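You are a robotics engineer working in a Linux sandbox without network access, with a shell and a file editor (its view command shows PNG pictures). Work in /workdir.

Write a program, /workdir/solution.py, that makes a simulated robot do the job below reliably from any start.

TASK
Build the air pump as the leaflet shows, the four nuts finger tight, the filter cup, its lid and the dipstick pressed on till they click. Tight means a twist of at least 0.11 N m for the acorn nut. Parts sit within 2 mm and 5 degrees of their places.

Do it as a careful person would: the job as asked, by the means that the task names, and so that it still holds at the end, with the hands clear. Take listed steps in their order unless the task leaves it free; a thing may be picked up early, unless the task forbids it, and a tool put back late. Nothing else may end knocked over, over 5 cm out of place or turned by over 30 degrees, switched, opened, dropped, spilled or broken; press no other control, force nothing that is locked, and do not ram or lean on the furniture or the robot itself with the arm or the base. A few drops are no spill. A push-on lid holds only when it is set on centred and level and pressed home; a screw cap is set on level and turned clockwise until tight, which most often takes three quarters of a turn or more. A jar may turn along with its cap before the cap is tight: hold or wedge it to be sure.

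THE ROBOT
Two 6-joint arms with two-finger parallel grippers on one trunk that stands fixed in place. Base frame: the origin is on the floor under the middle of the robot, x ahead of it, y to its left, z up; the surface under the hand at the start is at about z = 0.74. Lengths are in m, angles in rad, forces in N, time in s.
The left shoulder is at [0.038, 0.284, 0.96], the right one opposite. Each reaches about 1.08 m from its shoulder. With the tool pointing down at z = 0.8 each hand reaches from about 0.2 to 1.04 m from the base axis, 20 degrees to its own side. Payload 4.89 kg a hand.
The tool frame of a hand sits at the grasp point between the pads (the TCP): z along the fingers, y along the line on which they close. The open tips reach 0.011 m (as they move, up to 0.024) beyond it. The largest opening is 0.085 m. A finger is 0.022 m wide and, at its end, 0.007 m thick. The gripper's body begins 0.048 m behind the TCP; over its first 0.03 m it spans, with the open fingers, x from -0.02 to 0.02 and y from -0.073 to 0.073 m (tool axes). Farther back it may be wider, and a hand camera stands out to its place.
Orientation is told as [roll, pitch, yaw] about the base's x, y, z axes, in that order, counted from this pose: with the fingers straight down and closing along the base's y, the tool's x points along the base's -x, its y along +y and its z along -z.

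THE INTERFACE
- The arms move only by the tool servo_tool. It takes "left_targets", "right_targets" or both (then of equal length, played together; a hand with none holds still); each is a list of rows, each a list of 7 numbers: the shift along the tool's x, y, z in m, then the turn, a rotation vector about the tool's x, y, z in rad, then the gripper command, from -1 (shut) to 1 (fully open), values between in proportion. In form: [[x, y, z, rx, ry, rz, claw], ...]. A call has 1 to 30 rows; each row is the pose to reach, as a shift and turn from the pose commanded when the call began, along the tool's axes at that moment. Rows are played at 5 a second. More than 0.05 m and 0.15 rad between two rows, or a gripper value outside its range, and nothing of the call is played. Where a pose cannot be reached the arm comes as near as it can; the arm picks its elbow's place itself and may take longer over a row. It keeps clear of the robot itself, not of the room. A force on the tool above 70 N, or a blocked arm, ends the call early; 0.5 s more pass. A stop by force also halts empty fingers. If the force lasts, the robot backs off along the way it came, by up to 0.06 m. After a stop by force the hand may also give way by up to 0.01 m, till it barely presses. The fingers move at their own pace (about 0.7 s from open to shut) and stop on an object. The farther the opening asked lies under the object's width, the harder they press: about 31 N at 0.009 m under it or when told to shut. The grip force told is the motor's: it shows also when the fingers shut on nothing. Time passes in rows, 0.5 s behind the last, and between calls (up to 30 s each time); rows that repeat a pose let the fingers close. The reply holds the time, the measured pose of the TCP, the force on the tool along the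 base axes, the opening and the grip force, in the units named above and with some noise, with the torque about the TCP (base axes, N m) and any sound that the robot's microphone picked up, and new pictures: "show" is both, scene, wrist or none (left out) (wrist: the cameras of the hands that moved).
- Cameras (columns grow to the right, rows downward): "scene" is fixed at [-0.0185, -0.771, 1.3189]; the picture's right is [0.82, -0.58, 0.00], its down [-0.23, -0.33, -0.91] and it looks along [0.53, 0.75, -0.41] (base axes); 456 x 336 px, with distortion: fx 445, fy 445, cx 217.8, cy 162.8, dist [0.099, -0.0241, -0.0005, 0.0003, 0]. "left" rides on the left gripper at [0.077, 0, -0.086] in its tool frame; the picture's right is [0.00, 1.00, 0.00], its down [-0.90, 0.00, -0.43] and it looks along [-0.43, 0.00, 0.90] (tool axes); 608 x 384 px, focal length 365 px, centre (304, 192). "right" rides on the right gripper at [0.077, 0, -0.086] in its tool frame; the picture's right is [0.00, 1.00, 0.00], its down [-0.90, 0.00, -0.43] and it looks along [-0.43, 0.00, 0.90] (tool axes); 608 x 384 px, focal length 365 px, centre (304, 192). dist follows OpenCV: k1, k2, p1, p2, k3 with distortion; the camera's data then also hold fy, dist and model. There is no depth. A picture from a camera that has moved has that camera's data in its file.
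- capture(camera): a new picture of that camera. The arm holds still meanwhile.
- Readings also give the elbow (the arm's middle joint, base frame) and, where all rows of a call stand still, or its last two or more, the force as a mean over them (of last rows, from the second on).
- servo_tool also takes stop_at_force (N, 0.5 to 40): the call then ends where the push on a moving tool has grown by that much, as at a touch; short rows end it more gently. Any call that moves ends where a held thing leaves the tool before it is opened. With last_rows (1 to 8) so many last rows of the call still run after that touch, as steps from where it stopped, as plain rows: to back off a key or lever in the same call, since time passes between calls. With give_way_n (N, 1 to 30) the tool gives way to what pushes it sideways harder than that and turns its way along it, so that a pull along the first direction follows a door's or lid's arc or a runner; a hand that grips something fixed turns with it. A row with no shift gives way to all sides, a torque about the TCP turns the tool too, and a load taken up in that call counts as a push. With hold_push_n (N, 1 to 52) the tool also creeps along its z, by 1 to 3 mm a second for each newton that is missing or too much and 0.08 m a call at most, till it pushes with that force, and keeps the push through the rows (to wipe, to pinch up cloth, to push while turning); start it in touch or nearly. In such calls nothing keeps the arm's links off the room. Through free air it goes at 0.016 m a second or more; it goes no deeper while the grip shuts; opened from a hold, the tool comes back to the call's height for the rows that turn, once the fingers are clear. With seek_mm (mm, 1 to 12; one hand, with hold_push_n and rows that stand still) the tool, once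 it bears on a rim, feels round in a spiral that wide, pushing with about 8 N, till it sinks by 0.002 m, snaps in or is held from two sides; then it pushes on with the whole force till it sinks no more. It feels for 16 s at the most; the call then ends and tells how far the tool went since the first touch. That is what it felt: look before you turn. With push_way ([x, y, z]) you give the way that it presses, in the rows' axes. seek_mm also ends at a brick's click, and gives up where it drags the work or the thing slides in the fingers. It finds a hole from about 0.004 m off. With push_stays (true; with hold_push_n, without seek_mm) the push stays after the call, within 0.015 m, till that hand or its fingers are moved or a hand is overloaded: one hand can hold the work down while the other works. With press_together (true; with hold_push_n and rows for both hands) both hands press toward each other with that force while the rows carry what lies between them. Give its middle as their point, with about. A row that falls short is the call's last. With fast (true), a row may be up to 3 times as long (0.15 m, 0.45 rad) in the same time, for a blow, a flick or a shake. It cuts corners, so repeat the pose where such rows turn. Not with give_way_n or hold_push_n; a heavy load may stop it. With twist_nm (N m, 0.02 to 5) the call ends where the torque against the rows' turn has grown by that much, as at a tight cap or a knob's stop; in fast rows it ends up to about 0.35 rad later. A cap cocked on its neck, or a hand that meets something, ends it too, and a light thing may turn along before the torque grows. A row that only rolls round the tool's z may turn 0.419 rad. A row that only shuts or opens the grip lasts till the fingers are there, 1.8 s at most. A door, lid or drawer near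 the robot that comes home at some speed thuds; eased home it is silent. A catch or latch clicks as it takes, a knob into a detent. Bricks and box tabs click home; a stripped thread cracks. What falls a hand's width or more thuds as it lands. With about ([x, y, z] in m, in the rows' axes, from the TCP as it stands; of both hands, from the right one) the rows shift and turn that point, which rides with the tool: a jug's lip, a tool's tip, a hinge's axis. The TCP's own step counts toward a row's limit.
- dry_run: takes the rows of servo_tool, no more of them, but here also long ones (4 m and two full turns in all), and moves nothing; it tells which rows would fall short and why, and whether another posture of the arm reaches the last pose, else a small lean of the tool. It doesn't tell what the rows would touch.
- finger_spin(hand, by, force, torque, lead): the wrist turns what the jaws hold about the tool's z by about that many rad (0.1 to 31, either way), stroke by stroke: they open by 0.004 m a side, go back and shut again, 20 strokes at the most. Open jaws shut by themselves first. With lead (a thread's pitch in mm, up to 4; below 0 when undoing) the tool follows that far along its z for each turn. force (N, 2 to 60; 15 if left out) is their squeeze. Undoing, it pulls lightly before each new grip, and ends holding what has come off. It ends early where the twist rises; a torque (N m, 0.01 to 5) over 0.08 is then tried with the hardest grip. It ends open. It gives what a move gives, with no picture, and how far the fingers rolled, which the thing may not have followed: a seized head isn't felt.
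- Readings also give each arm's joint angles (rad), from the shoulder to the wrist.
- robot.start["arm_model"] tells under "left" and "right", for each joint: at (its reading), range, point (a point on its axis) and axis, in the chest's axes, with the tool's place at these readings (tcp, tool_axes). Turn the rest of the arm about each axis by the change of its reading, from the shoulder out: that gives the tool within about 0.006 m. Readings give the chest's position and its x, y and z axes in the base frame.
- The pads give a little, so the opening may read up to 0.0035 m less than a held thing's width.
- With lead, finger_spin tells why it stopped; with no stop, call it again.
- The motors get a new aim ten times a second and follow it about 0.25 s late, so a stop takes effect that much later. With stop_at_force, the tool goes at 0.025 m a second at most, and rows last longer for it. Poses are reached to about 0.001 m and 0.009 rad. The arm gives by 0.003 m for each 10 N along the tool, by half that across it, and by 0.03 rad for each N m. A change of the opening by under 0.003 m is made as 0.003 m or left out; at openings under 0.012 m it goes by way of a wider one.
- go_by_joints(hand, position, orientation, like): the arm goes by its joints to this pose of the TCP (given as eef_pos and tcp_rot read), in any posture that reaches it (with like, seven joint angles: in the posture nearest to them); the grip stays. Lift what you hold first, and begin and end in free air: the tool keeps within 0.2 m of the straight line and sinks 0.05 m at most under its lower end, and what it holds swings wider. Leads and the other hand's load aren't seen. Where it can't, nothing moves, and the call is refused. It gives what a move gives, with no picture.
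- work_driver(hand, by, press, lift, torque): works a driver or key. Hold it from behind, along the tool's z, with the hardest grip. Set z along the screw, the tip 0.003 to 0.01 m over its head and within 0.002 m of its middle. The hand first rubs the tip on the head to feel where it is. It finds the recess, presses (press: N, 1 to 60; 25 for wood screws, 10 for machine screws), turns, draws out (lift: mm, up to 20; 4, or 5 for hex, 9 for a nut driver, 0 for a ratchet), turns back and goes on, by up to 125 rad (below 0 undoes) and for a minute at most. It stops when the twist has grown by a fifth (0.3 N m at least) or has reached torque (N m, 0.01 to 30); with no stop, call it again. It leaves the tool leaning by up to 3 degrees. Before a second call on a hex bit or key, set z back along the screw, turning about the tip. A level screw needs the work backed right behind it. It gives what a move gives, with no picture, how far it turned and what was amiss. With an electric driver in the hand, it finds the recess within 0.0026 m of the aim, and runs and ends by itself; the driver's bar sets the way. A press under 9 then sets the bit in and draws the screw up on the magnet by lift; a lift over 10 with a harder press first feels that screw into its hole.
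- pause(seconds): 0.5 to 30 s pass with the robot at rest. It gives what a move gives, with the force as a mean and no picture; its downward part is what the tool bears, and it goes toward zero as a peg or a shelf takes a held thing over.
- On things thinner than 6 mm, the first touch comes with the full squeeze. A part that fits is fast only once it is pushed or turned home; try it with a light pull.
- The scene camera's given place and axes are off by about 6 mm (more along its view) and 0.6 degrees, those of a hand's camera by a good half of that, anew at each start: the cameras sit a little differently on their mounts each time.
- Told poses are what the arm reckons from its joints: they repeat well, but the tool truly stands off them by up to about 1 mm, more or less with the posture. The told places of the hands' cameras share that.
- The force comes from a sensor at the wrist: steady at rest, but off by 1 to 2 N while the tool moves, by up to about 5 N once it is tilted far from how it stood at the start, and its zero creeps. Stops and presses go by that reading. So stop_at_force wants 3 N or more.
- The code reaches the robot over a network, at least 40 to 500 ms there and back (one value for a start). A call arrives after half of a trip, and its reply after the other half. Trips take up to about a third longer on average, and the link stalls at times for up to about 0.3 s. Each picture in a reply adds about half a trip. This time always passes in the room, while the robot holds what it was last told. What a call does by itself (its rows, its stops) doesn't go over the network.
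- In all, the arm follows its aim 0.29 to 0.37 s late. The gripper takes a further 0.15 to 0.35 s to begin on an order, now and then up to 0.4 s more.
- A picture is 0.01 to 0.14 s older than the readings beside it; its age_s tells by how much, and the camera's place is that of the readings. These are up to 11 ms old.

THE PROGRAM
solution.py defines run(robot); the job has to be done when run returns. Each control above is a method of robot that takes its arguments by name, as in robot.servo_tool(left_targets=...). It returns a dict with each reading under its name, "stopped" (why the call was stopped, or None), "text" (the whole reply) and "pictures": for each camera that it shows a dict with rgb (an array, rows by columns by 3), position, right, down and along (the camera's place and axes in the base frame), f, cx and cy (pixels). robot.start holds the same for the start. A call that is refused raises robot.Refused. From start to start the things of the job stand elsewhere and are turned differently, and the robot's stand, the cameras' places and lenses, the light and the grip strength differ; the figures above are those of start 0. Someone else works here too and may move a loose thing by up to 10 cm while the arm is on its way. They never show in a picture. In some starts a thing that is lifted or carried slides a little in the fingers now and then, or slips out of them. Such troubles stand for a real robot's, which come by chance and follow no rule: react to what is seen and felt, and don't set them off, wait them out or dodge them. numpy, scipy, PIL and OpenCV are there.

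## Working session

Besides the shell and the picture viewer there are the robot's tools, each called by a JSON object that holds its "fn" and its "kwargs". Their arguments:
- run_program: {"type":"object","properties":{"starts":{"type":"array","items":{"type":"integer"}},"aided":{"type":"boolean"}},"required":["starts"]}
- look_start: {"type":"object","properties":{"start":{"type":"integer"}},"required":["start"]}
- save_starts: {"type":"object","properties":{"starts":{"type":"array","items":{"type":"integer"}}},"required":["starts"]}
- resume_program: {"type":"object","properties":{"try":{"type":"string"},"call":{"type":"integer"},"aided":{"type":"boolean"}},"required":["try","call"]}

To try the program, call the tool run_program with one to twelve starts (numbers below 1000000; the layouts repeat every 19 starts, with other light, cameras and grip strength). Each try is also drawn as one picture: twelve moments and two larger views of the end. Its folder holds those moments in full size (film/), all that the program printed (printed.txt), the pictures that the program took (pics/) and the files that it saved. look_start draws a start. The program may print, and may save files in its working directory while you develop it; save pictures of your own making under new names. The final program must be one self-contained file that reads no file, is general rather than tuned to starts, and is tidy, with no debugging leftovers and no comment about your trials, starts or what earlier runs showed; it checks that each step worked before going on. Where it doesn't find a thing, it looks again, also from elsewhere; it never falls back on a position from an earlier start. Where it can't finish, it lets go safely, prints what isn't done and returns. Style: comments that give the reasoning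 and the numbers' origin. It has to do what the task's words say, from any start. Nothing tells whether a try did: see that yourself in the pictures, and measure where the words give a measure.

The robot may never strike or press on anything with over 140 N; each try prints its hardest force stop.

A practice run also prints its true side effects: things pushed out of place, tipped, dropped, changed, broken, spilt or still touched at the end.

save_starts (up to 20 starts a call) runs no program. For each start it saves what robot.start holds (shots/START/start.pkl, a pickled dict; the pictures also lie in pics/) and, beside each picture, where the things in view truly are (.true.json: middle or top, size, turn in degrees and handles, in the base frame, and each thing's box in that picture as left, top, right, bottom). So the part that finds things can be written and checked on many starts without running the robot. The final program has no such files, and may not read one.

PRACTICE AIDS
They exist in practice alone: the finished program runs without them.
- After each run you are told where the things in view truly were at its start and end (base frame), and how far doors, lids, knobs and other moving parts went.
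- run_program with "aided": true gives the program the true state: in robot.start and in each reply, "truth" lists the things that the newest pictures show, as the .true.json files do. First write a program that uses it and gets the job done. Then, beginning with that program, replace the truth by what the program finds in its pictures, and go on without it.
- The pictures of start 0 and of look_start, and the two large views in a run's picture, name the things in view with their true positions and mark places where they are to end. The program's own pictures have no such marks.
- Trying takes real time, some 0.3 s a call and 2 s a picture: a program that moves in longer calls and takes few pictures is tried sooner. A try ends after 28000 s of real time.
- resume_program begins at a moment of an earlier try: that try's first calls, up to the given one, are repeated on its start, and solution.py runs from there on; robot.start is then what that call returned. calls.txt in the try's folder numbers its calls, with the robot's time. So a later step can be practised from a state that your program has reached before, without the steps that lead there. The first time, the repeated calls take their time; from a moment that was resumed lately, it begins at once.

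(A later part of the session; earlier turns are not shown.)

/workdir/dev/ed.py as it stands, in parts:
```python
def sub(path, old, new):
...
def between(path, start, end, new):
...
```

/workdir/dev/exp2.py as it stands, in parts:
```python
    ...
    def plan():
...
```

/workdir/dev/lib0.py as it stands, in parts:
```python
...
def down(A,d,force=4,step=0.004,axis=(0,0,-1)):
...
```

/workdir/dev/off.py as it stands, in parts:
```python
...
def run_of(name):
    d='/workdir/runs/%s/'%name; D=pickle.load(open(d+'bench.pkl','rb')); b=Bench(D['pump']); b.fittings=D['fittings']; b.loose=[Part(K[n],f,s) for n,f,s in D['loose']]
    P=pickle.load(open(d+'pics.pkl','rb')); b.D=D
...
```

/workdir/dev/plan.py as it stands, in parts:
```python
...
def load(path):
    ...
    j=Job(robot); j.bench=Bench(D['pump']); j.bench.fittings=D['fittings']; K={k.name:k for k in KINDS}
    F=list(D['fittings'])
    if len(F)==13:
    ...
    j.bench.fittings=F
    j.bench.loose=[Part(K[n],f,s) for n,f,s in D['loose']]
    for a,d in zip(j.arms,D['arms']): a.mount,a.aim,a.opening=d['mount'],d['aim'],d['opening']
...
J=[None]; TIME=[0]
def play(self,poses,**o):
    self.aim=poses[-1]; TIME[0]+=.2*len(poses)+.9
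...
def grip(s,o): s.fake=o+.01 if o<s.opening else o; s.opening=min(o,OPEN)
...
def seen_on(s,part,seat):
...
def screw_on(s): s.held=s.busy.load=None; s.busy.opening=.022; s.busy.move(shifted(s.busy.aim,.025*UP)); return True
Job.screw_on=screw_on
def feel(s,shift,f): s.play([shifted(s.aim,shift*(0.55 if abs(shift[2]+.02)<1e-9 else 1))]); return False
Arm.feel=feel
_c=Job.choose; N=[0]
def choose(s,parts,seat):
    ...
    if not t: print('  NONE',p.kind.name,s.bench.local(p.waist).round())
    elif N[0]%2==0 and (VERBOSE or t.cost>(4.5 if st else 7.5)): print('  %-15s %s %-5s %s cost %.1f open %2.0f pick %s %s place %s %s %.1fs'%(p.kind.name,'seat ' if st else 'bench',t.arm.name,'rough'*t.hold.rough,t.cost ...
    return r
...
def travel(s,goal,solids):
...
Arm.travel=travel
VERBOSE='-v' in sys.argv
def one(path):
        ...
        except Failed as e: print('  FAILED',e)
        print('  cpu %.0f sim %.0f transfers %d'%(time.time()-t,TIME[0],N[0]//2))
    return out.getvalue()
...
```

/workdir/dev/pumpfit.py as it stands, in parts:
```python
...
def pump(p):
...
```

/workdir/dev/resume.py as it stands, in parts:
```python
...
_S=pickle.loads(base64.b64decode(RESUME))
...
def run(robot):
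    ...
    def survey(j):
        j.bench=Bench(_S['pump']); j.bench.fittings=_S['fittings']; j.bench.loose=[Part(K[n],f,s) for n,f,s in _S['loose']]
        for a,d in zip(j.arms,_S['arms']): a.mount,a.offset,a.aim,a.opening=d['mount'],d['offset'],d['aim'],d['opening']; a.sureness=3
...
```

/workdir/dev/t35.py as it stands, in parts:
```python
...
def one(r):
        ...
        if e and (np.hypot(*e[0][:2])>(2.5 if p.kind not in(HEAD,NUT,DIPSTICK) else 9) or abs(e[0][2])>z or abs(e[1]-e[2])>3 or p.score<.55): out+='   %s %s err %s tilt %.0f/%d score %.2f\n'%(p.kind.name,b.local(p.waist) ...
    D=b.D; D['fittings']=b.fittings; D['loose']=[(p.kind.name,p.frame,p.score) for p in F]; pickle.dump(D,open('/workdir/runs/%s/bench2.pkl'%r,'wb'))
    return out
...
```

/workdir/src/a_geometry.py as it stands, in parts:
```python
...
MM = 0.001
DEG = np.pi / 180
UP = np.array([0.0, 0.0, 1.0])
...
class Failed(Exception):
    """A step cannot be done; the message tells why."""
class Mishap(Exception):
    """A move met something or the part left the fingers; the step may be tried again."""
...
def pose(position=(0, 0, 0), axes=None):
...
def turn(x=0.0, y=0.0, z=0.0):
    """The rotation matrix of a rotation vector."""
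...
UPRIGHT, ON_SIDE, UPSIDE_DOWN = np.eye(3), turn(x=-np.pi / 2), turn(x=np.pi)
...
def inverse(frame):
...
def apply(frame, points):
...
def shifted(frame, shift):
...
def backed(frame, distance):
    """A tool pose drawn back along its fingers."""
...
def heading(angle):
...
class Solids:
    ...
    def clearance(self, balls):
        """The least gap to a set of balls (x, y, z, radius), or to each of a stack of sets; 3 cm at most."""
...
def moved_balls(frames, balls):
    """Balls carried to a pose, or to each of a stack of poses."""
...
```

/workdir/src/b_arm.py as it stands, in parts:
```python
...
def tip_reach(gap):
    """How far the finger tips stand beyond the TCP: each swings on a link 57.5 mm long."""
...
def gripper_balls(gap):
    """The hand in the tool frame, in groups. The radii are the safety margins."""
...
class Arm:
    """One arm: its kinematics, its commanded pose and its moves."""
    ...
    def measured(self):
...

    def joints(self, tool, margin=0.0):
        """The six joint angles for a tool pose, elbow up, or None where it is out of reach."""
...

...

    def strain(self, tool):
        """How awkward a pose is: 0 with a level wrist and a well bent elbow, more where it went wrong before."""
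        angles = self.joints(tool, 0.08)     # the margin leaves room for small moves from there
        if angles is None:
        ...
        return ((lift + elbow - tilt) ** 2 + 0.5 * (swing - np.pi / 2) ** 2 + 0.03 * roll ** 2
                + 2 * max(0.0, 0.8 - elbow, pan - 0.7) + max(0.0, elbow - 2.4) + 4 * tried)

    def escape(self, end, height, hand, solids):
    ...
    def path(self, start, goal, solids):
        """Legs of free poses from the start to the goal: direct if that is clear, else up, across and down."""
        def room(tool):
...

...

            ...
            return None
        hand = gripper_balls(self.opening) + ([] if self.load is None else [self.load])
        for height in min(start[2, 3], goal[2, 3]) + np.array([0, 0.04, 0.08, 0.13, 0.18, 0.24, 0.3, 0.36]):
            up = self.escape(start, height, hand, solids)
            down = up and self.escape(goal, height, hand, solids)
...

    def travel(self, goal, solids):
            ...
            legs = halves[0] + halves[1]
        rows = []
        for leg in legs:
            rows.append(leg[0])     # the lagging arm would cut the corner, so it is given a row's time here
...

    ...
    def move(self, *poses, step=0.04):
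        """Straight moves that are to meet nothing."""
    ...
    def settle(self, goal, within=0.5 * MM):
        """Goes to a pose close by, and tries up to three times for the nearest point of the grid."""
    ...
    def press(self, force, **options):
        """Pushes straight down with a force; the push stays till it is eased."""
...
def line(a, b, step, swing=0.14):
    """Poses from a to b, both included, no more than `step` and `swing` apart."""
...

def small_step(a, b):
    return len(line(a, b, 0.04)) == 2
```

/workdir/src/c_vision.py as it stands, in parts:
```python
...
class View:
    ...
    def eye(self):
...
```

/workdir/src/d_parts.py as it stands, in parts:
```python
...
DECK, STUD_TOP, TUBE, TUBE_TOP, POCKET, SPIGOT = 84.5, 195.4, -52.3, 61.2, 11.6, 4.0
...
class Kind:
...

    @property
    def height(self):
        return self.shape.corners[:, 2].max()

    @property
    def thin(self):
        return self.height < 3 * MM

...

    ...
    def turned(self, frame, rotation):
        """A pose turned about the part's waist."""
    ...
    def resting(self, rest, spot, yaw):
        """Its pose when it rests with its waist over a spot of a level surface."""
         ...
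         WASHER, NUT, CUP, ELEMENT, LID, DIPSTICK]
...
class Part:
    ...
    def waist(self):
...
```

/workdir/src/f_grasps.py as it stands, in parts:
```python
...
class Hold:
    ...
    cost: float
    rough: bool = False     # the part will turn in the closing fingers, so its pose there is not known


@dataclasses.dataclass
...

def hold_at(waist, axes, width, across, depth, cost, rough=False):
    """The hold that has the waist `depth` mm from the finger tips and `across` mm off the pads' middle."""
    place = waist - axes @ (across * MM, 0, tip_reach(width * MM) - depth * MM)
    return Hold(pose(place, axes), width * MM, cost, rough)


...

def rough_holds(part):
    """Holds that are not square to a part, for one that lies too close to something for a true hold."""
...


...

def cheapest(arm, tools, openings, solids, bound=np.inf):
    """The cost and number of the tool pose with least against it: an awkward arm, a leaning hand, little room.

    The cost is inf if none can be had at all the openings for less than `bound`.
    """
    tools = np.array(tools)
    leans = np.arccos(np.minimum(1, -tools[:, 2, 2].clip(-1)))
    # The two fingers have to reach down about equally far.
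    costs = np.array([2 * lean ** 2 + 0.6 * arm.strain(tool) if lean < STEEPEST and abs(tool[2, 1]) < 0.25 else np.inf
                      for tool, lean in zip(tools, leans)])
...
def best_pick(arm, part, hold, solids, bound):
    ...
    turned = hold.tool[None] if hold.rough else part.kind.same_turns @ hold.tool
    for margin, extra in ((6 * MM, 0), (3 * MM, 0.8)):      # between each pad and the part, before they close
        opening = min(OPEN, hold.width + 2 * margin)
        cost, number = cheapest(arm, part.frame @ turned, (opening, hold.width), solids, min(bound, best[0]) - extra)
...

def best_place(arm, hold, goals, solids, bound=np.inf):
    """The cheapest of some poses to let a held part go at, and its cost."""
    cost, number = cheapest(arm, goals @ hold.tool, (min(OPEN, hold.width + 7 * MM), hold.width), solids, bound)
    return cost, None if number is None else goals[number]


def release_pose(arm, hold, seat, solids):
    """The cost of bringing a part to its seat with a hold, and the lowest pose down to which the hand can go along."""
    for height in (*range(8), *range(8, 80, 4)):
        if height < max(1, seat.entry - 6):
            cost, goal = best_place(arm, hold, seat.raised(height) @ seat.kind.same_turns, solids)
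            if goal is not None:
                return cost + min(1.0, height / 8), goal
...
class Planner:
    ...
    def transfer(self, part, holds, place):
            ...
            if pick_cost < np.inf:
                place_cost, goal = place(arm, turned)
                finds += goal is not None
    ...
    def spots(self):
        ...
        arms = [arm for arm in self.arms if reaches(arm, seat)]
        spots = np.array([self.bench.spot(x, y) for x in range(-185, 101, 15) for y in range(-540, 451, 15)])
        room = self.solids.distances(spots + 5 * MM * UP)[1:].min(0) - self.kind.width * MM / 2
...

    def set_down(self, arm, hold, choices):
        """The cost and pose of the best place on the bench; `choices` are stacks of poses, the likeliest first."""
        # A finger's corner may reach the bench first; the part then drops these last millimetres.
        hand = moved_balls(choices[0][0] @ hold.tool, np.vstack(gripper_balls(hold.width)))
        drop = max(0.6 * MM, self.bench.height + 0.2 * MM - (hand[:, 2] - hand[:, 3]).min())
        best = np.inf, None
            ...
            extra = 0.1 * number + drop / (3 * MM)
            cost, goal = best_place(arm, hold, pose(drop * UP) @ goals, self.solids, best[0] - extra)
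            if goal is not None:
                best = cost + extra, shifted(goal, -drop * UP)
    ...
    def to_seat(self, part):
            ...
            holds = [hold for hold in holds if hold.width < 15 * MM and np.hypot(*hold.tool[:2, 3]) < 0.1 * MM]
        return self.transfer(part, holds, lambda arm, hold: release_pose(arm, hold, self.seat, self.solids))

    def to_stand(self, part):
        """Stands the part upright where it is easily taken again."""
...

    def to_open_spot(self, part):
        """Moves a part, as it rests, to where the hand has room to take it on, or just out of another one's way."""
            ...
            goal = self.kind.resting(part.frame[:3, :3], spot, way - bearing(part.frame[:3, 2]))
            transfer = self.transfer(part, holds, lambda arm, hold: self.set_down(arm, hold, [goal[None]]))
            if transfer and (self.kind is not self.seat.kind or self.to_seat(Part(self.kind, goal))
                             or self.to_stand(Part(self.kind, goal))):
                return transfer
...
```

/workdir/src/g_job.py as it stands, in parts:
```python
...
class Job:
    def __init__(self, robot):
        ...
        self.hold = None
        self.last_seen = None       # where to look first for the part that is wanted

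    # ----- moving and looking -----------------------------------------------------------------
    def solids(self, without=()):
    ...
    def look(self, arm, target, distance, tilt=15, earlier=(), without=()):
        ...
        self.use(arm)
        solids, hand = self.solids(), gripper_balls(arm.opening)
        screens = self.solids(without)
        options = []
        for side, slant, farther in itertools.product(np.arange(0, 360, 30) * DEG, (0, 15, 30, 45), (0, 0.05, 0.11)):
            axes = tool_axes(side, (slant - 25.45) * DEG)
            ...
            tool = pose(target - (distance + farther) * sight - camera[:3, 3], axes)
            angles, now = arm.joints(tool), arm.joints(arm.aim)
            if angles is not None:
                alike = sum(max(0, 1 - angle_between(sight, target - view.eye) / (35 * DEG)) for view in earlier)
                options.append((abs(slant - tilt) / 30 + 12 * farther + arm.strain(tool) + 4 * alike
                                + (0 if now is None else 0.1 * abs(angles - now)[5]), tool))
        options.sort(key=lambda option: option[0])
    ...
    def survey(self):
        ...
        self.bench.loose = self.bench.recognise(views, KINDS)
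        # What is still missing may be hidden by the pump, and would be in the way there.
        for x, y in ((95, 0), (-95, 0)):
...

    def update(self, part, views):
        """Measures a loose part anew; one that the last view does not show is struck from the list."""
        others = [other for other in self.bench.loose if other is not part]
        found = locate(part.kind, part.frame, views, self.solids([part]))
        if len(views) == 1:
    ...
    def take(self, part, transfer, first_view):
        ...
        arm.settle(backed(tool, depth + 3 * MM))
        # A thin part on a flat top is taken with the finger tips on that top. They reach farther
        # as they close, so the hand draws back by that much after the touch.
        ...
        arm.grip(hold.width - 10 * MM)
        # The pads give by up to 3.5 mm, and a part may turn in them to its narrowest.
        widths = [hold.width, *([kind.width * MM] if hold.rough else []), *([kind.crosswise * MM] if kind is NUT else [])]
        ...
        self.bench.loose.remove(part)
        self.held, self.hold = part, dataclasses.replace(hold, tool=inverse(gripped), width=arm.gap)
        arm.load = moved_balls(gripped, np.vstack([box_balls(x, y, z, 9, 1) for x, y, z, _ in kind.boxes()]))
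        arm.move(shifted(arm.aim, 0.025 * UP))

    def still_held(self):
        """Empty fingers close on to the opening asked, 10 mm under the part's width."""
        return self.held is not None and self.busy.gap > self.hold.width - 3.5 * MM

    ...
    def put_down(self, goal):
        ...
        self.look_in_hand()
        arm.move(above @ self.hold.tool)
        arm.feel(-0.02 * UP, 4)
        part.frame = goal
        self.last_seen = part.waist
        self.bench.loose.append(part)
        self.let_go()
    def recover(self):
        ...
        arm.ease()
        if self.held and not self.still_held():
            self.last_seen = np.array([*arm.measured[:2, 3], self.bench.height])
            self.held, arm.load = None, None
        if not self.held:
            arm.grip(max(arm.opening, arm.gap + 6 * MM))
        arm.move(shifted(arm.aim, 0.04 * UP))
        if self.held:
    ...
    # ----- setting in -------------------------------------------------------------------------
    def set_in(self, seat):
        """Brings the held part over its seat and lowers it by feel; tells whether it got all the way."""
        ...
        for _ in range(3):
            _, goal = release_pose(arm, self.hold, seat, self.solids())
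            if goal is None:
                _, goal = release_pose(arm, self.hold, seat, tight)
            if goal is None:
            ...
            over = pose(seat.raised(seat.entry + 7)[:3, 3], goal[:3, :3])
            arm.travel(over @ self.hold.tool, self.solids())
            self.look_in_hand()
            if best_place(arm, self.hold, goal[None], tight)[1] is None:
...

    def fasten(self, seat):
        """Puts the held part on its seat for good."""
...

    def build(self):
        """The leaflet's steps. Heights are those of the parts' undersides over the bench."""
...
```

```bash
cd /workdir/dev && cat > e2.py <<'EOF'
from ed import *
sub('f','''so its pose there is not known
''','''so its pose there is not known
    pinch: bool = False     # the finger tips are pressed on the top that the part lies on
''')
sub('f','''def hold_at(waist, axes, width, across, depth, cost, rough=False):''','''def hold_at(waist, axes, width, across, depth, cost, **how):''')
sub('f','''    return Hold(pose(place, axes), width * MM, cost, rough)''','''    return Hold(pose(place, axes), width * MM, cost, **how)''')
sub('f','''def rough_holds(part):''','''def pinches_of(kind):
    """Holds for a thin part that lies flat on a top, good for a short way only.

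    Level finger tips ride up over so low an edge. With the hand leaning a little, one corner of
    each pad gets right down to the top, and the part is taken just inside these corners.
    """
    offsets = (0, 12, -12) if kind.width > 50 else (0,)
    return [hold_at(np.array([0, offset, 0.4 + 1.5 * abs(np.sin(lean * DEG))]) * MM, turn(x=lean * DEG) @ FROM_ABOVE,
                    kind.width, -9.5 * np.sign(lean), 0, 3 + abs(offset) / 8 + abs(lean) / 8, pinch=True)
            for lean in (8, -8, 18, -18) for offset in offsets]


def rough_holds(part):''')
sub('f','''    for margin, extra in ((6 * MM, 0), (3 * MM, 0.8)):      # between each pad and the part, before they close
''','''    for margin, extra in ((6 * MM, 0), (3 * MM, 0.8))[hold.pinch:]:     # between each pad and the part, before they close
''')
sub('f','''        if height < max(1, seat.entry - 6):''','''        if height < max(seat.entry - 4.5, seat.entry / 2):      # far enough down its guides to drop straight''')
sub('f','for x in range(-185, 101, 15)','for x in range(-170, 101, 15)')
sub('f','''        hand = moved_balls(choices[0][0] @ hold.tool, np.vstack(gripper_balls(hold.width)))
''','''        hand = moved_balls(min(choices[0] @ hold.tool, key=lambda tool: tool[2, 2]), np.vstack(gripper_balls(hold.width)))
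''')
between('f','    def to_stand(self, part):','    def to_open_spot','''    def leads_on(self, goal):
        """Whether a part that is put down at this pose can be taken on from there."""
        part = Part(self.kind, goal)
        return self.kind is not self.seat.kind or self.to_seat(part) or part.lying and self.to_stand(part)

    def to_stand(self, part):
        """Puts a part where it is easily taken again: upright, on a rack if it is thin, on its side if it is upside down."""
        def distance(goals):
            return math.dist(Part(kind, goals[0]).waist[:2], self.origin[:2])

        kind = self.kind
        if kind.thin:
            holds = sorted(pinches_of(kind) + holds_of(kind, range(-63, 64, 9)), key=lambda hold: hold.cost)
            choices = sorted((rack @ kind.same_turns for rack in self.bench.racks(kind)
                              if self.solids.clearance(moved_balls(shifted(rack, 2 * MM * UP), kind.balls)) > 0), key=distance)
        else:
            # To turn a part, the hand takes it leaning one way and lets it go leaning the other way.
            leans = (135, 126, 144, 117, 108) if part.upturned else (54, 45, 36) if part.lying else (0, 9, 18, 27, 36)
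            holds = holds_of(kind, sorted({*leans, *np.negative(leans)}, key=lambda lean: leans.index(abs(lean))))
            rest, turns = (ON_SIDE, kind.same_turns) if part.upturned else (UPRIGHT, [np.eye(4)])
            choices = [np.array([kind.resting(rest, spot, yaw) @ same for yaw in np.arange(0, 360, 20) * DEG for same in turns])
                       for spot in self.spots]
        choices = [goals for goals in choices if kind is not DIPSTICK and (distance(goals) > 0.01 or part.frame[2, 2] < 0.99)]
        for _ in range(6):
            transfer = choices and self.transfer(part, holds, lambda arm, hold: self.set_down(arm, hold, choices))
            if not transfer:
                break
            if self.leads_on(transfer.goal):
                return transfer
            choices = [goals for goals in choices if math.dist(goals[0][:2, 3], transfer.goal[:2, 3]) > 0.04]
        return None

''')
sub('f','''            if transfer and (self.kind is not self.seat.kind or self.to_seat(Part(self.kind, goal))
                             or self.to_stand(Part(self.kind, goal))):''','''            if transfer and (self.leads_on(goal) or self.to_stand(Part(self.kind, goal))):''')
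# ---- arm
sub('b','''    def joints(self, tool, margin=0.0):''','''    @property
    def hand(self):
        """Groups of balls round the hand and what it holds."""
        return gripper_balls(self.opening) + ([] if self.load is None else [self.load])

    def joints(self, tool, margin=0.0):''')
sub('b','''        hand = gripper_balls(self.opening) + ([] if self.load is None else [self.load])
        for height in min(start[2, 3], goal[2, 3]) + np.array([0, 0.04, 0.08, 0.13, 0.18, 0.24, 0.3, 0.36]):
''','''        hand, (low, high) = self.hand, sorted((start[2, 3], goal[2, 3]))
        heights = [low + rise for rise in (0, 0.04, 0.08, 0.13) if low + rise < high - 0.01]
        heights += [high + rise for rise in (0, 0.015, 0.03, 0.05, 0.08, 0.13, 0.18, 0.24, 0.3, 0.36) if high + rise < low + 0.4]
        for height in heights or [high]:
''')
# ---- job
sub('g','''        self.last_seen = None       # where to look first for the part that is wanted
''','''        self.last_seen = None       # where to look first for the part that is wanted
        self.astray = None          # the kind of a part that was taken up and is not accounted for
''')
between('g','        # What is still missing may be hidden by the pump','    def update(self','''        # What is still missing may be hidden, and would be in the way there.
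        self.search(lambda: not any(map(self.bench.lacking, KINDS)), 6)

    def search(self, done, most=None):
        """Looks round where a part was last and then all over the bench, till `done` says so."""
        bench = self.bench
        near = bench.spot(0, 0) if self.last_seen is None else np.array([*self.last_seen[:2], bench.height])
        spots = [bench.spot(x, y) for x, y in itertools.product((-120, 95), (0, -150, 150, -310, 310, -470, 450))]
        spots.sort(key=lambda spot: math.dist(spot, near))
        looks = [(near, 0.26, 0), (near, 0.22, 30)] if math.dist(near, bench.spot(0, 0)) > 0.06 else []
        looks += [(spot, 0.28, 0) for spot in spots] + [(spot, 0.22, 30) for spot in spots]
        views = []
        for target, distance, tilt in looks[:most]:
            if done():
                break
            views += self.glance(target, distance, tilt=tilt, earlier=views[-1:] if tilt else ())
            bench.loose += bench.recognise(views[-2:], KINDS, bench.loose)

    def find(self, kind):
        """The loose parts of a kind. If the first search shows none, it may have been knocked over."""
        def parts():
            return [part for part in self.bench.loose if part.kind is kind]

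        self.search(parts, 6)
        if not parts():
            self.bench.fallen.add(kind)
            self.search(parts)
        if not parts():
            raise Failed(f"no {kind.name} is to be seen")
        return parts()

    def trace(self, seat):
        """Looks for a part that has left the fingers; tells whether it has dropped onto its seat."""
        bench, kind = self.bench, self.astray
        lacking = bench.lacking(kind)
        bench.fallen.add(kind)
        if kind is seat.kind and math.dist(self.last_seen[:2], seat.frame[:2, 3]) < 0.05:
            if self.seen_on(Part(kind, seat.frame), seat):
                return True
            # It may lie on what is built so far, or across the studs.
            top = max([DECK] + [bench.local(apply(part.frame, part.kind.shape.bodies[0]))[:, 2].max()
                                for part in bench.built if part.kind.width > 50])
            bench.loose += bench.recognise(self.glance(bench.spot(0, 0, top + 10), 0.2, tilt=0), [kind], bench.loose,
                                           (top, STUD_TOP, (top + STUD_TOP) / 2))
        self.search(lambda: bench.lacking(kind) < lacking)
        self.astray = None
        return False

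''')
sub('g','''        found = locate(part.kind, part.frame, views, self.solids([part]))''','''        found = self.bench.measure(part.kind, part.frame, views, self.solids([part]))''')
between('g','        # A thin part on a flat top is taken with','        # The pads give by up to 3.5 mm','''        # The finger tips reach farther as they close.
        growth = tip_reach(hold.width) - tip_reach(transfer.opening)
        if hold.pinch:
            arm.feel((depth + growth + 6 * MM) * tool[:3, 2], 3, step=MM)
            touched = True
        else:
            touched = arm.feel((depth + 3 * MM) * tool[:3, 2], 5)
        if touched and (tool[:3, 3] - arm.measured[:3, 3]) @ tool[:3, 2] > 2 * MM:
            raise Mishap(f"a finger met something over the {kind.name}")
        if hold.pinch:
            arm.press(4)        # keeps the tips down; a harder push flicks the part away
        elif touched and growth > 1.2 * MM:
            arm.play([backed(arm.aim, growth - 0.7 * MM)])
        arm.grip(hold.width - 10 * MM)
''')
between('g','        self.held, self.hold = part, dataclasses','    def still_held','''        self.held, self.hold = part, dataclasses.replace(hold, tool=inverse(gripped), width=arm.gap)
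        self.astray, arm.load = kind, moved_balls(gripped, kind.balls)
        if hold.pinch:
            arm.move(shifted(arm.aim, 6 * MM * UP), step=0.6 * MM)
        arm.move(shifted(arm.aim, 0.025 * UP))

''')
sub('g','''        arm.move(above @ self.hold.tool)
        arm.feel(-0.02 * UP, 4)
        part.frame = goal
        self.last_seen = part.waist
''','''        arm.settle(above @ self.hold.tool)
        arm.feel(-0.02 * UP, 4)
        part.frame = goal
        self.last_seen, self.astray = part.waist, None
''')
sub('g','''        if self.held and not self.still_held():
            self.last_seen = np.array([*arm.measured[:2, 3], self.bench.height])
            self.held, arm.load = None, None
        if not self.held:
''','''        if self.held and not self.still_held():
            self.last_seen, self.held, arm.load = arm.measured[:3, 3], None, None
        else:
            arm.shunned.append(arm.bound_for)
        if not self.held:
''')
sub('g','''    def set_in(self, seat):''','''    def bring(self, goal):
        """Carries the held part to a tool pose over the pump.

        It goes low over the bench and rises only beside the pump, so that it has not far to fall
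        if it slips on the way.
        """
        def rise(legs):
            return max(tool[2, 3] for leg in legs for tool in leg) - max(here[2], legs[-1][-1][2, 3])

        arm, solids = self.busy, self.solids()
        here, hand = arm.aim[:3, 3], arm.hand
        hang = goal[2, 3] - moved_balls(goal, np.vstack(hand))[:, 2].min()
        # Farther out, higher up and toward the bench's near edge are each a little worse.
        feet = [(3 * out + 2 * height - 0.05 * min(0, np.cos(side)), np.array([
            *(goal[:3, 3] + out * heading(side))[:2], self.bench.height + height + hang]))
            for out in (0.085, 0.1, 0.12, 0.145) for side in np.arange(0, 360, 22.5) * DEG for height in (0.035, 0.06)]
        feet = [pose(foot, goal[:3, :3]) for _, foot in sorted(feet, key=lambda foot: foot[0] + math.dist(foot[1], here))
                if math.dist(foot[:2], here[:2]) < math.dist(goal[:2, 3], here[:2]) and foot[2] < goal[2, 3] - 0.03]
        feet = (foot for foot in feet if all(arm.clearance(shifted(foot, up * UP), hand, solids) > 0.01
                                             for up in np.arange(0, goal[2, 3] - foot[2, 3], 0.02)))
        for foot in itertools.islice(feet, 8 if here[2] < goal[2, 3] - 0.03 else 0):
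            legs = arm.path(arm.aim, foot, solids)
            if legs and rise(legs) < 0.055 and arm.path(foot, goal, solids):
                arm.travel(foot, solids)
                break
        arm.travel(goal, solids)

    def set_in(self, seat):''')
sub('g','''            arm.travel(over @ self.hold.tool, self.solids())
            self.look_in_hand()''','''            self.bring(over @ self.hold.tool)
            self.look_in_hand()''')
between('g','    def fasten(self, seat):','    def build(self):','''    def clicks(self):
        return sum(arm.clicks for arm in self.arms)

    def fasten(self, seat):
        """Sets the held part on its seat, screws or pushes it home and lets it go; tells whether a nut got tight."""
        self.last_seen, clicks = seat.frame[:3, 3], self.clicks()
        self.set_in(seat)
        if seat.kind is NUT:
            return self.screw_on()
        if seat.clicks and self.clicks() == clicks:
            self.push_home()
        self.hold.tool = inverse(seat.frame) @ self.busy.aim        # the fingers may have slid down it
        self.let_go()
        return False

    def confirm(self, seat, clicks):
        """Presses home a part that has not clicked or does not sit, and makes sure in pictures that it is on."""
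        part = Part(seat.kind, seat.frame)
        self.bench.built.append(part)
        if seat.clicks and self.clicks() == clicks:
            self.tamp(part, seat)
        if not self.seen_on(part, seat):
            if seat.kind is not NUT:
                self.tamp(part, seat)
            if not self.seen_on(part, seat):
                raise Mishap(f"the {seat.kind.name} is not on its seat")
        self.astray = None
        return part.frame

    def install(self, seat):
        """Gets a part onto a seat, by way of the bench where needed; gives its pose there."""
        self.last_seen, troubled, tight, done, clicks = None, False, False, len(self.bench.built), self.clicks()
        for arm in self.arms:
            arm.shunned.clear()
        for _ in range(30):         # a pinch often needs several tries
            try:
                if troubled:
                    self.recover()
                    troubled = False
                if not (self.astray and self.trace(seat)):
                    stopover = self.fetch(seat)
                    if stopover is not None:
                        self.put_down(stopover)
                        continue
                    tight = self.fasten(seat)
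                frame = self.confirm(seat, clicks)
                if seat.kind is NUT and not tight or seat.clicks and self.clicks() == clicks:
                    raise Failed(f"the {seat.kind.name} is on, but not fast")
                return frame
            except (Mishap, self.robot.Refused) as mishap:
                print(f"Trying again: {mishap}.")
                del self.bench.built[done:]
                troubled = True
        raise Failed(f"the {seat.kind.name} could not be fitted")

''')
sub('g','''        solids, hand = self.solids(), gripper_balls(arm.opening)
''','''        solids, hand = self.solids(), arm.hand
''')
EOF
python3 e2.py && python3 - <<'EOF'
s=open('/workdir/dev/plan.py').read()
i=s.index("    F=list(D['fittings'])"); j=s.index("    j.bench.loose=")
s=s[:i]+"    j.bench.board,j.bench.strip=(shifted(f[0],-4.5*MM*UP) for f in D['fittings'][:2])\n"+s[j:]
s=s.replace("bench.pkl","bench2.pkl").replace("def feel(s,shift,f):","def feel(s,shift,f,**k):").replace("Arm.feel=feel","Arm.feel=feel; Arm.press=lambda s,f,**k:None")
s=s.replace("'rough'*t.hold.rough,t.cost","'rough'*t.hold.rough+'pinch'*t.hold.pinch,t.cost").replace("t.opening/MM,s.bench.local(p.waist)","t.opening/MM,'ov%.0f'%(depth_of(p.kind,t.hold)/MM),s.bench.local(p.waist)").replace("open %2.0f pick","open %2.0f %s pick")
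s=s.replace("VERBOSE='-v'","""_br=Job.bring
def bring(s,goal):
    rows=[]; arm=s.busy; p0=Arm.play; a0=arm.aim
    def pl(a,poses,**o): rows.extend(poses); return p0(a,poses,**o)
    Arm.play=pl; t0=time.time()
    try: _br(s,goal)
    finally: Arm.play=p0
    z=np.array([s.bench.local(apply(r@inverse(s.hold.tool),s.held.kind.shape.corners))[:,2].min() for r in rows]); HIGH.append((len(z),(z>90).sum()))
    if VERBOSE: print('      bring %d rows, %d high, z'%(len(z),(z>90).sum()),z.round().astype(int).tolist(),'%.1fs'%(time.time()-t0))
Job.bring=bring; HIGH=[]
VERBOSE='-v'""").replace("print('  cpu %.0f sim %.0f transfers %d'%(time.time()-t,TIME[0],N[0]//2))","print('  cpu %.0f sim %.0f transfers %d rows/high %s'%(time.time()-t,TIME[0],N[0]//2,np.sum(HIGH,0))); HIGH.clear()")
open('/workdir/dev/plan.py','w').write(s)
s=open('/workdir/dev/off.py').read()
s=s.replace("b.fittings=D['fittings'];","b.fittings=D['fittings']; b.board,b.strip=(shifted(f[0],-4.5*MM*UP) for f in D['fittings'][:2]);")
open('/workdir/dev/off.py','w').write(s)
s=open('/workdir/dev/resume.py').read()
s=s.replace("j.bench.fittings=_S['fittings'];","j.bench.fittings=_S['fittings']; j.bench.board,j.bench.strip=(shifted(f[0],-4.5*MM*UP) for f in _S['fittings'][:2]);")
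open('/workdir/dev/resume.py','w').write(s)
EOF
OMP_NUM_THREADS=1 timeout 550 python3 plan.py -v 023_start103 | cut -c1-200
```

```text
023_start103 [0.54 0.08]
  base gasket     seat  right  cost 2.2 open 70 ov9 pick [ 39. 199.  22.] side -94 lean  0 place +24 side -90 lean  0 0.6s
      bring 24 rows, 22 high, z [76, 98, 120, 120, 123, 124, 123, 122, 120, 120, 100, 70, 100, 139, 178, 217, 217, 217, 217, 217, 217, 217, 217, 202] 0.6s
  finned cylinder seat  right  cost 0.7 open 70 ov14 pick [-107.  -74.   50.] side -80 lean  0 place +0 side -90 lean  0 0.2s
      bring 17 rows, 11 high, z [35, 35, 35, 35, 35, 65, 103, 141, 179, 217, 217, 220, 221, 220, 217, 217, 202] 0.3s
  copper gasket   seat  right  cost 2.0 open 70 ov16 pick [-58. 309.  22.] side -94 lean  9 place +12 side -90 lean  9 0.4s
      bring 23 rows, 11 high, z [61, 61, 63, 64, 64, 63, 63, 62, 61, 61, 46, 76, 115, 154, 193, 232, 232, 232, 232, 232, 232, 232, 202] 0.6s
  valve plate     seat  right  cost 1.5 open 70 ov14 pick [-56. 198.  25.] side -90 lean  0 place +7 side -90 lean  0 0.4s
      bring 21 rows, 12 high, z [61, 61, 62, 62, 61, 61, 61, 43, 73, 109, 145, 181, 217, 217, 217, 217, 217, 217, 217, 217, 202] 0.4s
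  intake valve    bench right  cost 7.7 open 29 ov11 pick [-149. -218.    9.] side  -9 lean 55 place [-140. -195.    0.] side -65 lean 45 1.8s
  intake valve    seat  right  cost 1.5 open 29 ov12 pick [-140. -195.    9.] side-155 lean  0 place +2 side-165 lean  0 1.2s
      bring 21 rows, 13 high, z [35, 35, 36, 36, 36, 35, 35, 65, 102, 139, 176, 213, 213, 216, 217, 217, 215, 213, 213, 193, 163] 0.5s
  outlet valve    seat  right  cost 1.6 open 29 ov12 pick [-192.  -57.    9.] side-135 lean  0 place +2 side-105 lean  0 1.0s
      bring 22 rows, 12 high, z [35, 35, 35, 35, 35, 35, 35, 35, 35, 65, 102, 139, 176, 213, 213, 215, 216, 214, 213, 213, 193, 163] 0.4s
  head gasket     seat  left   cost 1.1 open 70 ov9 pick [ 42. 319.  22.] side -87 lean  0 place +12 side  90 lean  0 0.4s
      bring 39 rows, 11 high, z [46, 46, 46, 46, 46, 46, 46, 46, 46, 46, 46, 46, 46, 46, 46, 46, 46, 46, 46, 46, 46, 46, 46, 46, 46, 46, 45, 75, 110, 146, 182, 217, 217, 218, 218, 218, 217, 217, 202] 
  cylinder head   seat  left   cost 0.2 open 70 ov27 pick [-155.  276.   18.] side-113 lean  0 place +0 side  90 lean  0 0.0s
      bring 53 rows, 11 high, z [35, 35, 35, 36, 36, 36, 37, 37, 37, 37, 38, 38, 38, 38, 38, 38, 39, 39, 39, 39, 39, 39, 39, 39, 39, 38, 38, 38, 38, 38, 38, 37, 37, 37, 37, 36, 36, 36, 35, 35, 35, 65,
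  washer          seat  left   cost 1.3 open 29 ov8 pick [  45. -145.   20.] side 180 lean  0 place +7 side 150 lean  0 2.3s
      bring 15 rows, 14 high, z [74, 110, 146, 182, 217, 217, 219, 220, 221, 221, 221, 219, 217, 217, 202] 0.2s
  washer          seat  left   cost 1.3 open 29 ov8 pick [  45. -245.   20.] side 135 lean  0 place +7 side 150 lean  0 2.6s
      bring 18 rows, 10 high, z [44, 44, 44, 44, 44, 44, 41, 71, 104, 137, 170, 202, 202, 204, 205, 204, 202, 202] 0.3s
  washer          seat  left   cost 1.4 open 29 ov8 pick [  46. -295.   20.] side 105 lean  0 place +7 side 150 lean  0 2.0s
      bring 26 rows, 11 high, z [44, 44, 45, 45, 45, 45, 45, 45, 45, 45, 44, 44, 44, 41, 71, 104, 137, 170, 202, 202, 203, 204, 204, 203, 202, 202] 0.3s
  washer          bench left  pinch cost 5.4 open 23 ov2 pick [  44. -210.   11.] side  80 lean  1 place [  45. -195.   19.] side 150 lean  8 5.2s
  washer          seat  left   cost 1.3 open 29 ov8 pick [  45. -195.   20.] side 150 lean  0 place +7 side 165 lean  0 2.6s
      bring 21 rows, 10 high, z [44, 46, 47, 47, 47, 46, 45, 44, 44, 41, 71, 105, 138, 171, 171, 178, 185, 192, 199, 202, 202] 0.6s
  acorn nut       bench right  cost 7.2 open 28 ov10 pick [ -34. -337.    7.] side-112 lean 36 place [ -80. -165.    0.] side 130 lean 54 0.6s
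  acorn nut       seat  right  cost 0.1 open 26 ov17 pick [ -80. -165.    9.] side-140 lean  0 place +0 side-120 lean  0 0.0s
      bring 24 rows, 15 high, z [55, 75, 75, 76, 77, 76, 75, 75, 60, 90, 122, 154, 186, 217, 217, 219, 219, 220, 220, 219, 219, 217, 217, 202] 0.4s
  acorn nut       bench right  cost 0.8 open 28 ov11 pick [ -26. -223.    7.] side 133 lean  0 place [ -43. -202.    7.] side -45 lean  0 2.8s
  acorn nut       bench right  cost 7.1 open 28 ov10 pick [ -50. -195.    7.] side 135 lean 36 place [ -50. -195.    0.] side  90 lean 54 0.9s
  acorn nut       seat  right  cost 0.1 open 26 ov17 pick [ -50. -195.    9.] side 180 lean  0 place +0 side-120 lean  0 0.0s
      bring 21 rows, 9 high, z [35, 35, 35, 35, 35, 35, 35, 35, 35, 35, 35, 65, 99, 134, 168, 202, 202, 204, 204, 202, 202] 0.3s
  acorn nut       bench left  rough cost 7.1 open 34 ov10 pick [106.  36.   7.] side-135 lean 15 place [100.  81.   7.] side-154 lean 15 5.1s
  acorn nut       bench left   cost 7.1 open 28 ov10 pick [100.  90.   7.] side  90 lean 36 place [100.  90.   0.] side -70 lean 54 0.7s
  acorn nut       seat  left   cost 0.2 open 26 ov17 pick [100.  90.   9.] side  20 lean  0 place +0 side 180 lean  0 0.0s
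      bring 42 rows, 39 high, z [55, 90, 90, 90, 90, 90, 90, 90, 90, 90, 90, 90, 90, 90, 90, 90, 90, 90, 90, 90, 90, 90, 90, 90, 90, 90, 90, 90, 60, 90, 122, 154, 186, 217, 217, 217, 217, 217, 217, 21
  acorn nut       bench left  rough cost 5.1 open 34 ov9 pick [  81. -122.    7.] side-165 lean  0 place [ -43. -187.    7.] side  81 lean  0 5.0s
  acorn nut       bench left   cost 7.5 open 28 ov10 pick [ -50. -180.    7.] side 135 lean 36 place [-125. -180.    0.] side -90 lean 54 0.9s
  acorn nut       seat  left   cost 0.1 open 26 ov17 pick [-125. -180.    9.] side 120 lean  0 place +0 side 180 lean  0 0.1s
      bring 23 rows, 10 high, z [35, 35, 35, 36, 36, 36, 36, 36, 36, 35, 35, 35, 65, 99, 134, 168, 202, 202, 203, 203, 203, 202, 202] 0.5s
  filter cup      seat  left   cost 0.8 open 55 ov17 pick [-145. -302.    6.] side 135 lean  0 place +0 side  90 lean  0 0.1s
      bring 27 rows, 12 high, z [35, 35, 36, 36, 36, 36, 37, 37, 36, 36, 36, 36, 35, 35, 65, 98, 130, 163, 195, 228, 228, 228, 228, 228, 228, 228, 198] 0.6s
  filter element  seat  left   cost 0.6 open 42 ov14 pick [  58. -398.   17.] side 120 lean  9 place +1 side 180 lean  9 0.6s
      bring 28 rows, 12 high, z [55, 85, 85, 87, 88, 88, 89, 89, 89, 88, 87, 85, 85, 65, 35, 65, 105, 145, 184, 224, 224, 227, 228, 228, 226, 224, 224, 209] 0.7s
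  filter lid      seat  left   cost 0.6 open 57 ov24 pick [ -9. -99.  18.] side -90 lean 18 place +0 side 105 lean 18 0.4s
      bring 37 rows, 36 high, z [55, 92, 128, 165, 201, 238, 237, 236, 234, 233, 231, 230, 229, 228, 227, 227, 226, 226, 225, 225, 225, 225, 225, 226, 226, 227, 227, 228, 229, 230, 231, 233, 234, 236,
  dipstick        seat  right  cost 5.6 open 32 ov16 pick [ -91. -270.   10.] side -14 lean 45 place +0 side 180 lean 45 0.5s
      bring 49 rows, 33 high, z [25, 23, 23, 23, 24, 27, 28, 31, 35, 40, 46, 53, 61, 71, 81, 93, 105, 119, 133, 149, 165, 182, 200, 218, 238, 257, 278, 298, 298, 298, 298, 290, 284, 279, 277, 276, 277
  cpu 104 sim 739 transfers 29 rows/high [551 314]
```

```bash
cd /workdir/dev && cat > e3.py <<'EOF'
from ed import *
between('b','        rows = []\n        for leg in legs:','    def play(self','''        self.move(*rows_of(legs))

''')
sub('b','''def small_step(a, b):
    return len(line(a, b, 0.04)) == 2
''','''def rows_of(legs):
    """The poses to play for a path, as few as the rows' limits allow."""
    corners = []
    for leg in legs:
        corners.append(leg[0])      # the lagging arm would cut the corner, so it is given a row's time here
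        for before, tool in zip(leg, leg[1:]):
            if len(line(corners[-1], tool, 0.04)) > 2 and before is not corners[-1]:
                corners.append(before)
        corners += leg[1:][-1:]
    return [tool for a, b in zip(corners, corners[1:]) for tool in line(a, b, 0.04)[1:]]
''')
between('g','        def rise(legs):','    def set_in(self','''        def exposure(*ends):
            """The heights over the lowest way, summed over the rows."""
            paths = [arm.path(a, b, solids) for a, b in zip(ends, ends[1:])]
            return np.inf if None in paths else sum(max(0, tool[2, 3] - floor - 0.03) for legs in paths for tool in rows_of(legs))

        arm, solids = self.busy, self.solids()
        hand = arm.hand
        floor = self.bench.height + goal[2, 3] - moved_balls(goal, np.vstack(hand))[:, 2].min()
        feet = []
        for out, side, height in itertools.product((0.085, 0.1, 0.12, 0.15, 0.19), np.arange(0, 360, 22.5) * DEG, (0.035, 0.06)):
            foot = pose((*(goal[:3, 3] + out * heading(side))[:2], floor + height), goal[:3, :3])
            # Farther out, higher up and toward the bench's near edge are each a little worse.
            feet.append((math.dist(foot[:3, 3], arm.aim[:3, 3]) + 2 * out + 2 * height + 0.05 * max(0, -np.cos(side)), foot))
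        ways, tried = [(exposure(arm.aim, goal), [goal])], []
        for _, foot in sorted(feet, key=lambda foot: foot[0]) if arm.aim[2, 3] < goal[2, 3] - 0.02 else ():
            if len(tried) < 7 and all(math.dist(foot[:3, 3], other[:3, 3]) > 0.03 for other in tried) and all(
                    arm.clearance(shifted(foot, up * UP), hand, solids) > 0.01 for up in np.arange(0, goal[2, 3] - foot[2, 3], 0.02)):
                tried.append(foot)
                ways.append((exposure(arm.aim, foot, goal), [foot, goal]))
        for stop in min(ways, key=lambda way: way[0])[1]:
            arm.travel(stop, solids)

''')
sub('f','''def cheapest(arm, tools, openings, solids, bound=np.inf):
    """The cost and number of the tool pose with least against it: an awkward arm, a leaning hand, little room.

    The cost is inf if none can be had at all the openings for less than `bound`.
    """
''','''def cheapest(arm, tools, openings, solids, bound=np.inf, origin=None):
    """The cost and number of the tool pose with least against it.

    That is an awkward arm, a long turn from the `origin`, a leaning hand and little room. The cost
    is inf if no pose can be had at all the openings for less than `bound`.
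    """
    start = None if origin is None else arm.joints(origin)
''')
sub('f','0.6 * arm.strain(tool) if lean','0.6 * arm.strain(tool, start) if lean')
sub('b','''    def strain(self, tool):
        """How awkward a pose is: 0 with a level wrist and a well bent elbow, more where it went wrong before."""
''','''    def strain(self, tool, start=None):
        """How awkward a pose is: 0 with a level wrist and a well bent elbow.

        It is more where things went wrong before, and after a long roll from the joint angles `start`.
        """
''')
sub('b','''max(0.0, elbow - 2.4) + 4 * tried)''','''max(0.0, elbow - 2.4) + 4 * tried
                + (0 if start is None else 0.25 * abs(roll - start[5])))''')
sub('f','''def best_place(arm, hold, goals, solids, bound=np.inf):''','''def best_place(arm, hold, goals, solids, bound=np.inf, origin=None):''')
sub('f','''hold.width), solids, bound)
    return cost, None''','''hold.width), solids, bound, origin)
    return cost, None''')
sub('f','''def release_pose(arm, hold, seat, solids):''','''def release_pose(arm, hold, seat, solids, origin=None):''')
sub('f','''seat.kind.same_turns, solids)
            if goal''','''seat.kind.same_turns, solids, origin=origin)
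            if goal''')
sub('f','''place_cost, goal = place(arm, turned)''','''place_cost, goal = place(arm, turned, part.frame @ turned.tool)''')
sub('f','''    def set_down(self, arm, hold, choices):''','''    def set_down(self, choices, arm, hold, origin):''')
sub('f','''self.solids, best[0] - extra)
            if goal''','''self.solids, best[0] - extra, origin)
            if goal''')
sub('f','''lambda arm, hold: release_pose(arm, hold, self.seat, self.solids))''','''lambda arm, hold, origin: release_pose(arm, hold, self.seat, self.solids, origin))''')
sub('f','''lambda arm, hold: self.set_down(arm, hold, choices))''','''functools.partial(self.set_down, choices))''')
sub('f','''lambda arm, hold: self.set_down(arm, hold, [goal[None]]))''','''functools.partial(self.set_down, [goal[None]]))''')
sub('g','''release_pose(arm, self.hold, seat, self.solids())''','''release_pose(arm, self.hold, seat, self.solids(), arm.aim)''')
sub('g','''release_pose(arm, self.hold, seat, tight)''','''release_pose(arm, self.hold, seat, tight, arm.aim)''')
sub('g','''            angles, now = arm.joints(tool), arm.joints(arm.aim)
            if angles is not None:
''','''            if arm.joints(tool) is not None:
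''')
sub('g','''arm.strain(tool) + 4 * alike
                                + (0 if now is None else 0.1 * abs(angles - now)[5]), tool))''','''arm.strain(tool, now) + 4 * alike, tool))''')
sub('g','''        options = []
        for side, slant''','''        options, now = [], arm.joints(arm.aim)
        for side, slant''')
EOF
python3 e3.py && sed -i 's/(z>90).sum()));/(z>95).sum()));/; s/z.round().astype(int).tolist()/z.round().astype(int).tolist()[::2]/' plan.py && (OMP_NUM_THREADS=1 timeout 570 python3 t35.py | cut -c1-150)
```

```text
026_start135 29s found 20 (was 19) missing []
026_start137 28s found 20 (was 20) missing []
   dipstick [ 120. -261.   10.] err [-0.44 -0.46  1.5 ] tilt 94/90 score 0.76
   cylinder head [-139.    7.   18.] err [-10.86  12.12   0.77] tilt 0/0 score 0.75
026_start139 31s found 20 (was 20) missing []
024_start121 29s found 20 (was 20) missing []
   cylinder head [-175.  286.   18.] err [ -2.64 -15.59   0.9 ] tilt 0/0 score 0.69
026_start133 29s found 20 (was 20) missing []
025_start115 27s found 20 (was 20) missing []
018_start10 32s found 20 (was 20) missing []
   washer [  44. -146.   20.] err [ 1.36 -1.16  1.79] tilt 0/0 score 0.88
   filter element [ -40. -247.   17.] err [ 0.92 -0.82  2.49] tilt 0/0 score 0.88
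   washer [  43. -246.   20.] err [ 1.17 -1.09  1.79] tilt 0/0 score 0.80
   washer [  42. -295.   20.] err [ 1.18 -0.6   1.79] tilt 0/0 score 0.77
   washer [  44. -195.   20.] err [ 2.11 -0.1   1.79] tilt 0/0 score 0.74
   acorn nut [ -62. -191.    7.] err [ 0.29 -1.12  2.01] tilt 90/90 score 0.73
   outlet valve [  84. -275.    9.] err [ 0.74 -0.98  1.84] tilt 0/0 score 0.69
   acorn nut [102. -39.   7.] err [1.33 0.85 2.01] tilt 90/90 score 0.61
   filter cup [ -48. -359.    6.] err [ 0.98 -0.01  2.24] tilt 0/0 score 0.61
   finned cylinder [-133.   74.   50.] err [0.3  1.61 1.99] tilt 0/0 score 0.59
   filter lid [ -32. -123.   18.] err [1.82 0.16 2.49] tilt 0/0 score 0.59
   acorn nut [-108. -430.    7.] err [ 1.09 -0.33  2.01] tilt 90/90 score 0.55
   base gasket [ 44. 202.  22.] err [-2.36  2.49  1.74] tilt 0/0 score 0.51
   valve plate [-55. 202.  25.] err [0.69 3.84 1.99] tilt 0/0 score 0.49
   intake valve [-148.  150.    9.] err [-0.39  2.47  1.84] tilt 0/0 score 0.48
   copper gasket [-50. 317.  22.] err [-1.76  1.06  1.99] tilt 0/0 score 0.48
   head gasket [ 39. 314.  22.] err [-1.89  1.3   1.74] tilt 0/0 score 0.46
   acorn nut [-190. -343.   17.] err [ 1.4  -0.5  12.28] tilt 90/90 score 0.50
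023_start106 27s found 20 (was 20) missing []
   filter cup [ 53. 103.   6.] err [0.33 0.03 0.6 ] tilt 0/0 score 0.52
018_start12 27s found 20 (was 20) missing []
024_start127 28s found 20 (was 20) missing []
018_start14 28s found 20 (was 20) missing []
   cylinder head [-95. 425.  18.] err [-15.88  -4.59   0.87] tilt 0/0 score 0.62
   filter cup [  84. -390.    6.] err [-0.17 -0.13  0.52] tilt 0/0 score 0.52
018_start15 29s found 20 (was 20) missing []
026_start136 31s found 20 (was 20) missing []
026_start138 30s found 20 (was 19) missing []
   acorn nut [126.  89.   7.] err [-0.99 -0.22  0.23] tilt 90/90 score 0.54
023_start103 31s found 20 (was 20) missing []
   washer [  44. -210.   11.] err [-0.85  0.34  1.09] tilt 8/0 score 0.91
023_start104 32s found 20 (was 19) missing []
   acorn nut [-106. -338.    7.] err [ 2.69 -0.08  0.77] tilt 90/90 score 0.54
   acorn nut [ -20. -264.    9.] err [-1.91  2.81  3.71] tilt 0/90 score 0.53
023_start111 26s found 20 (was 20) missing []
   valve plate [-39. 197.  21.] err [-0.69  1.08 -2.62] tilt 16/23 score 0.64
023_start112 30s found 20 (was 20) missing []
023_start113 28s found 20 (was 20) missing []
```

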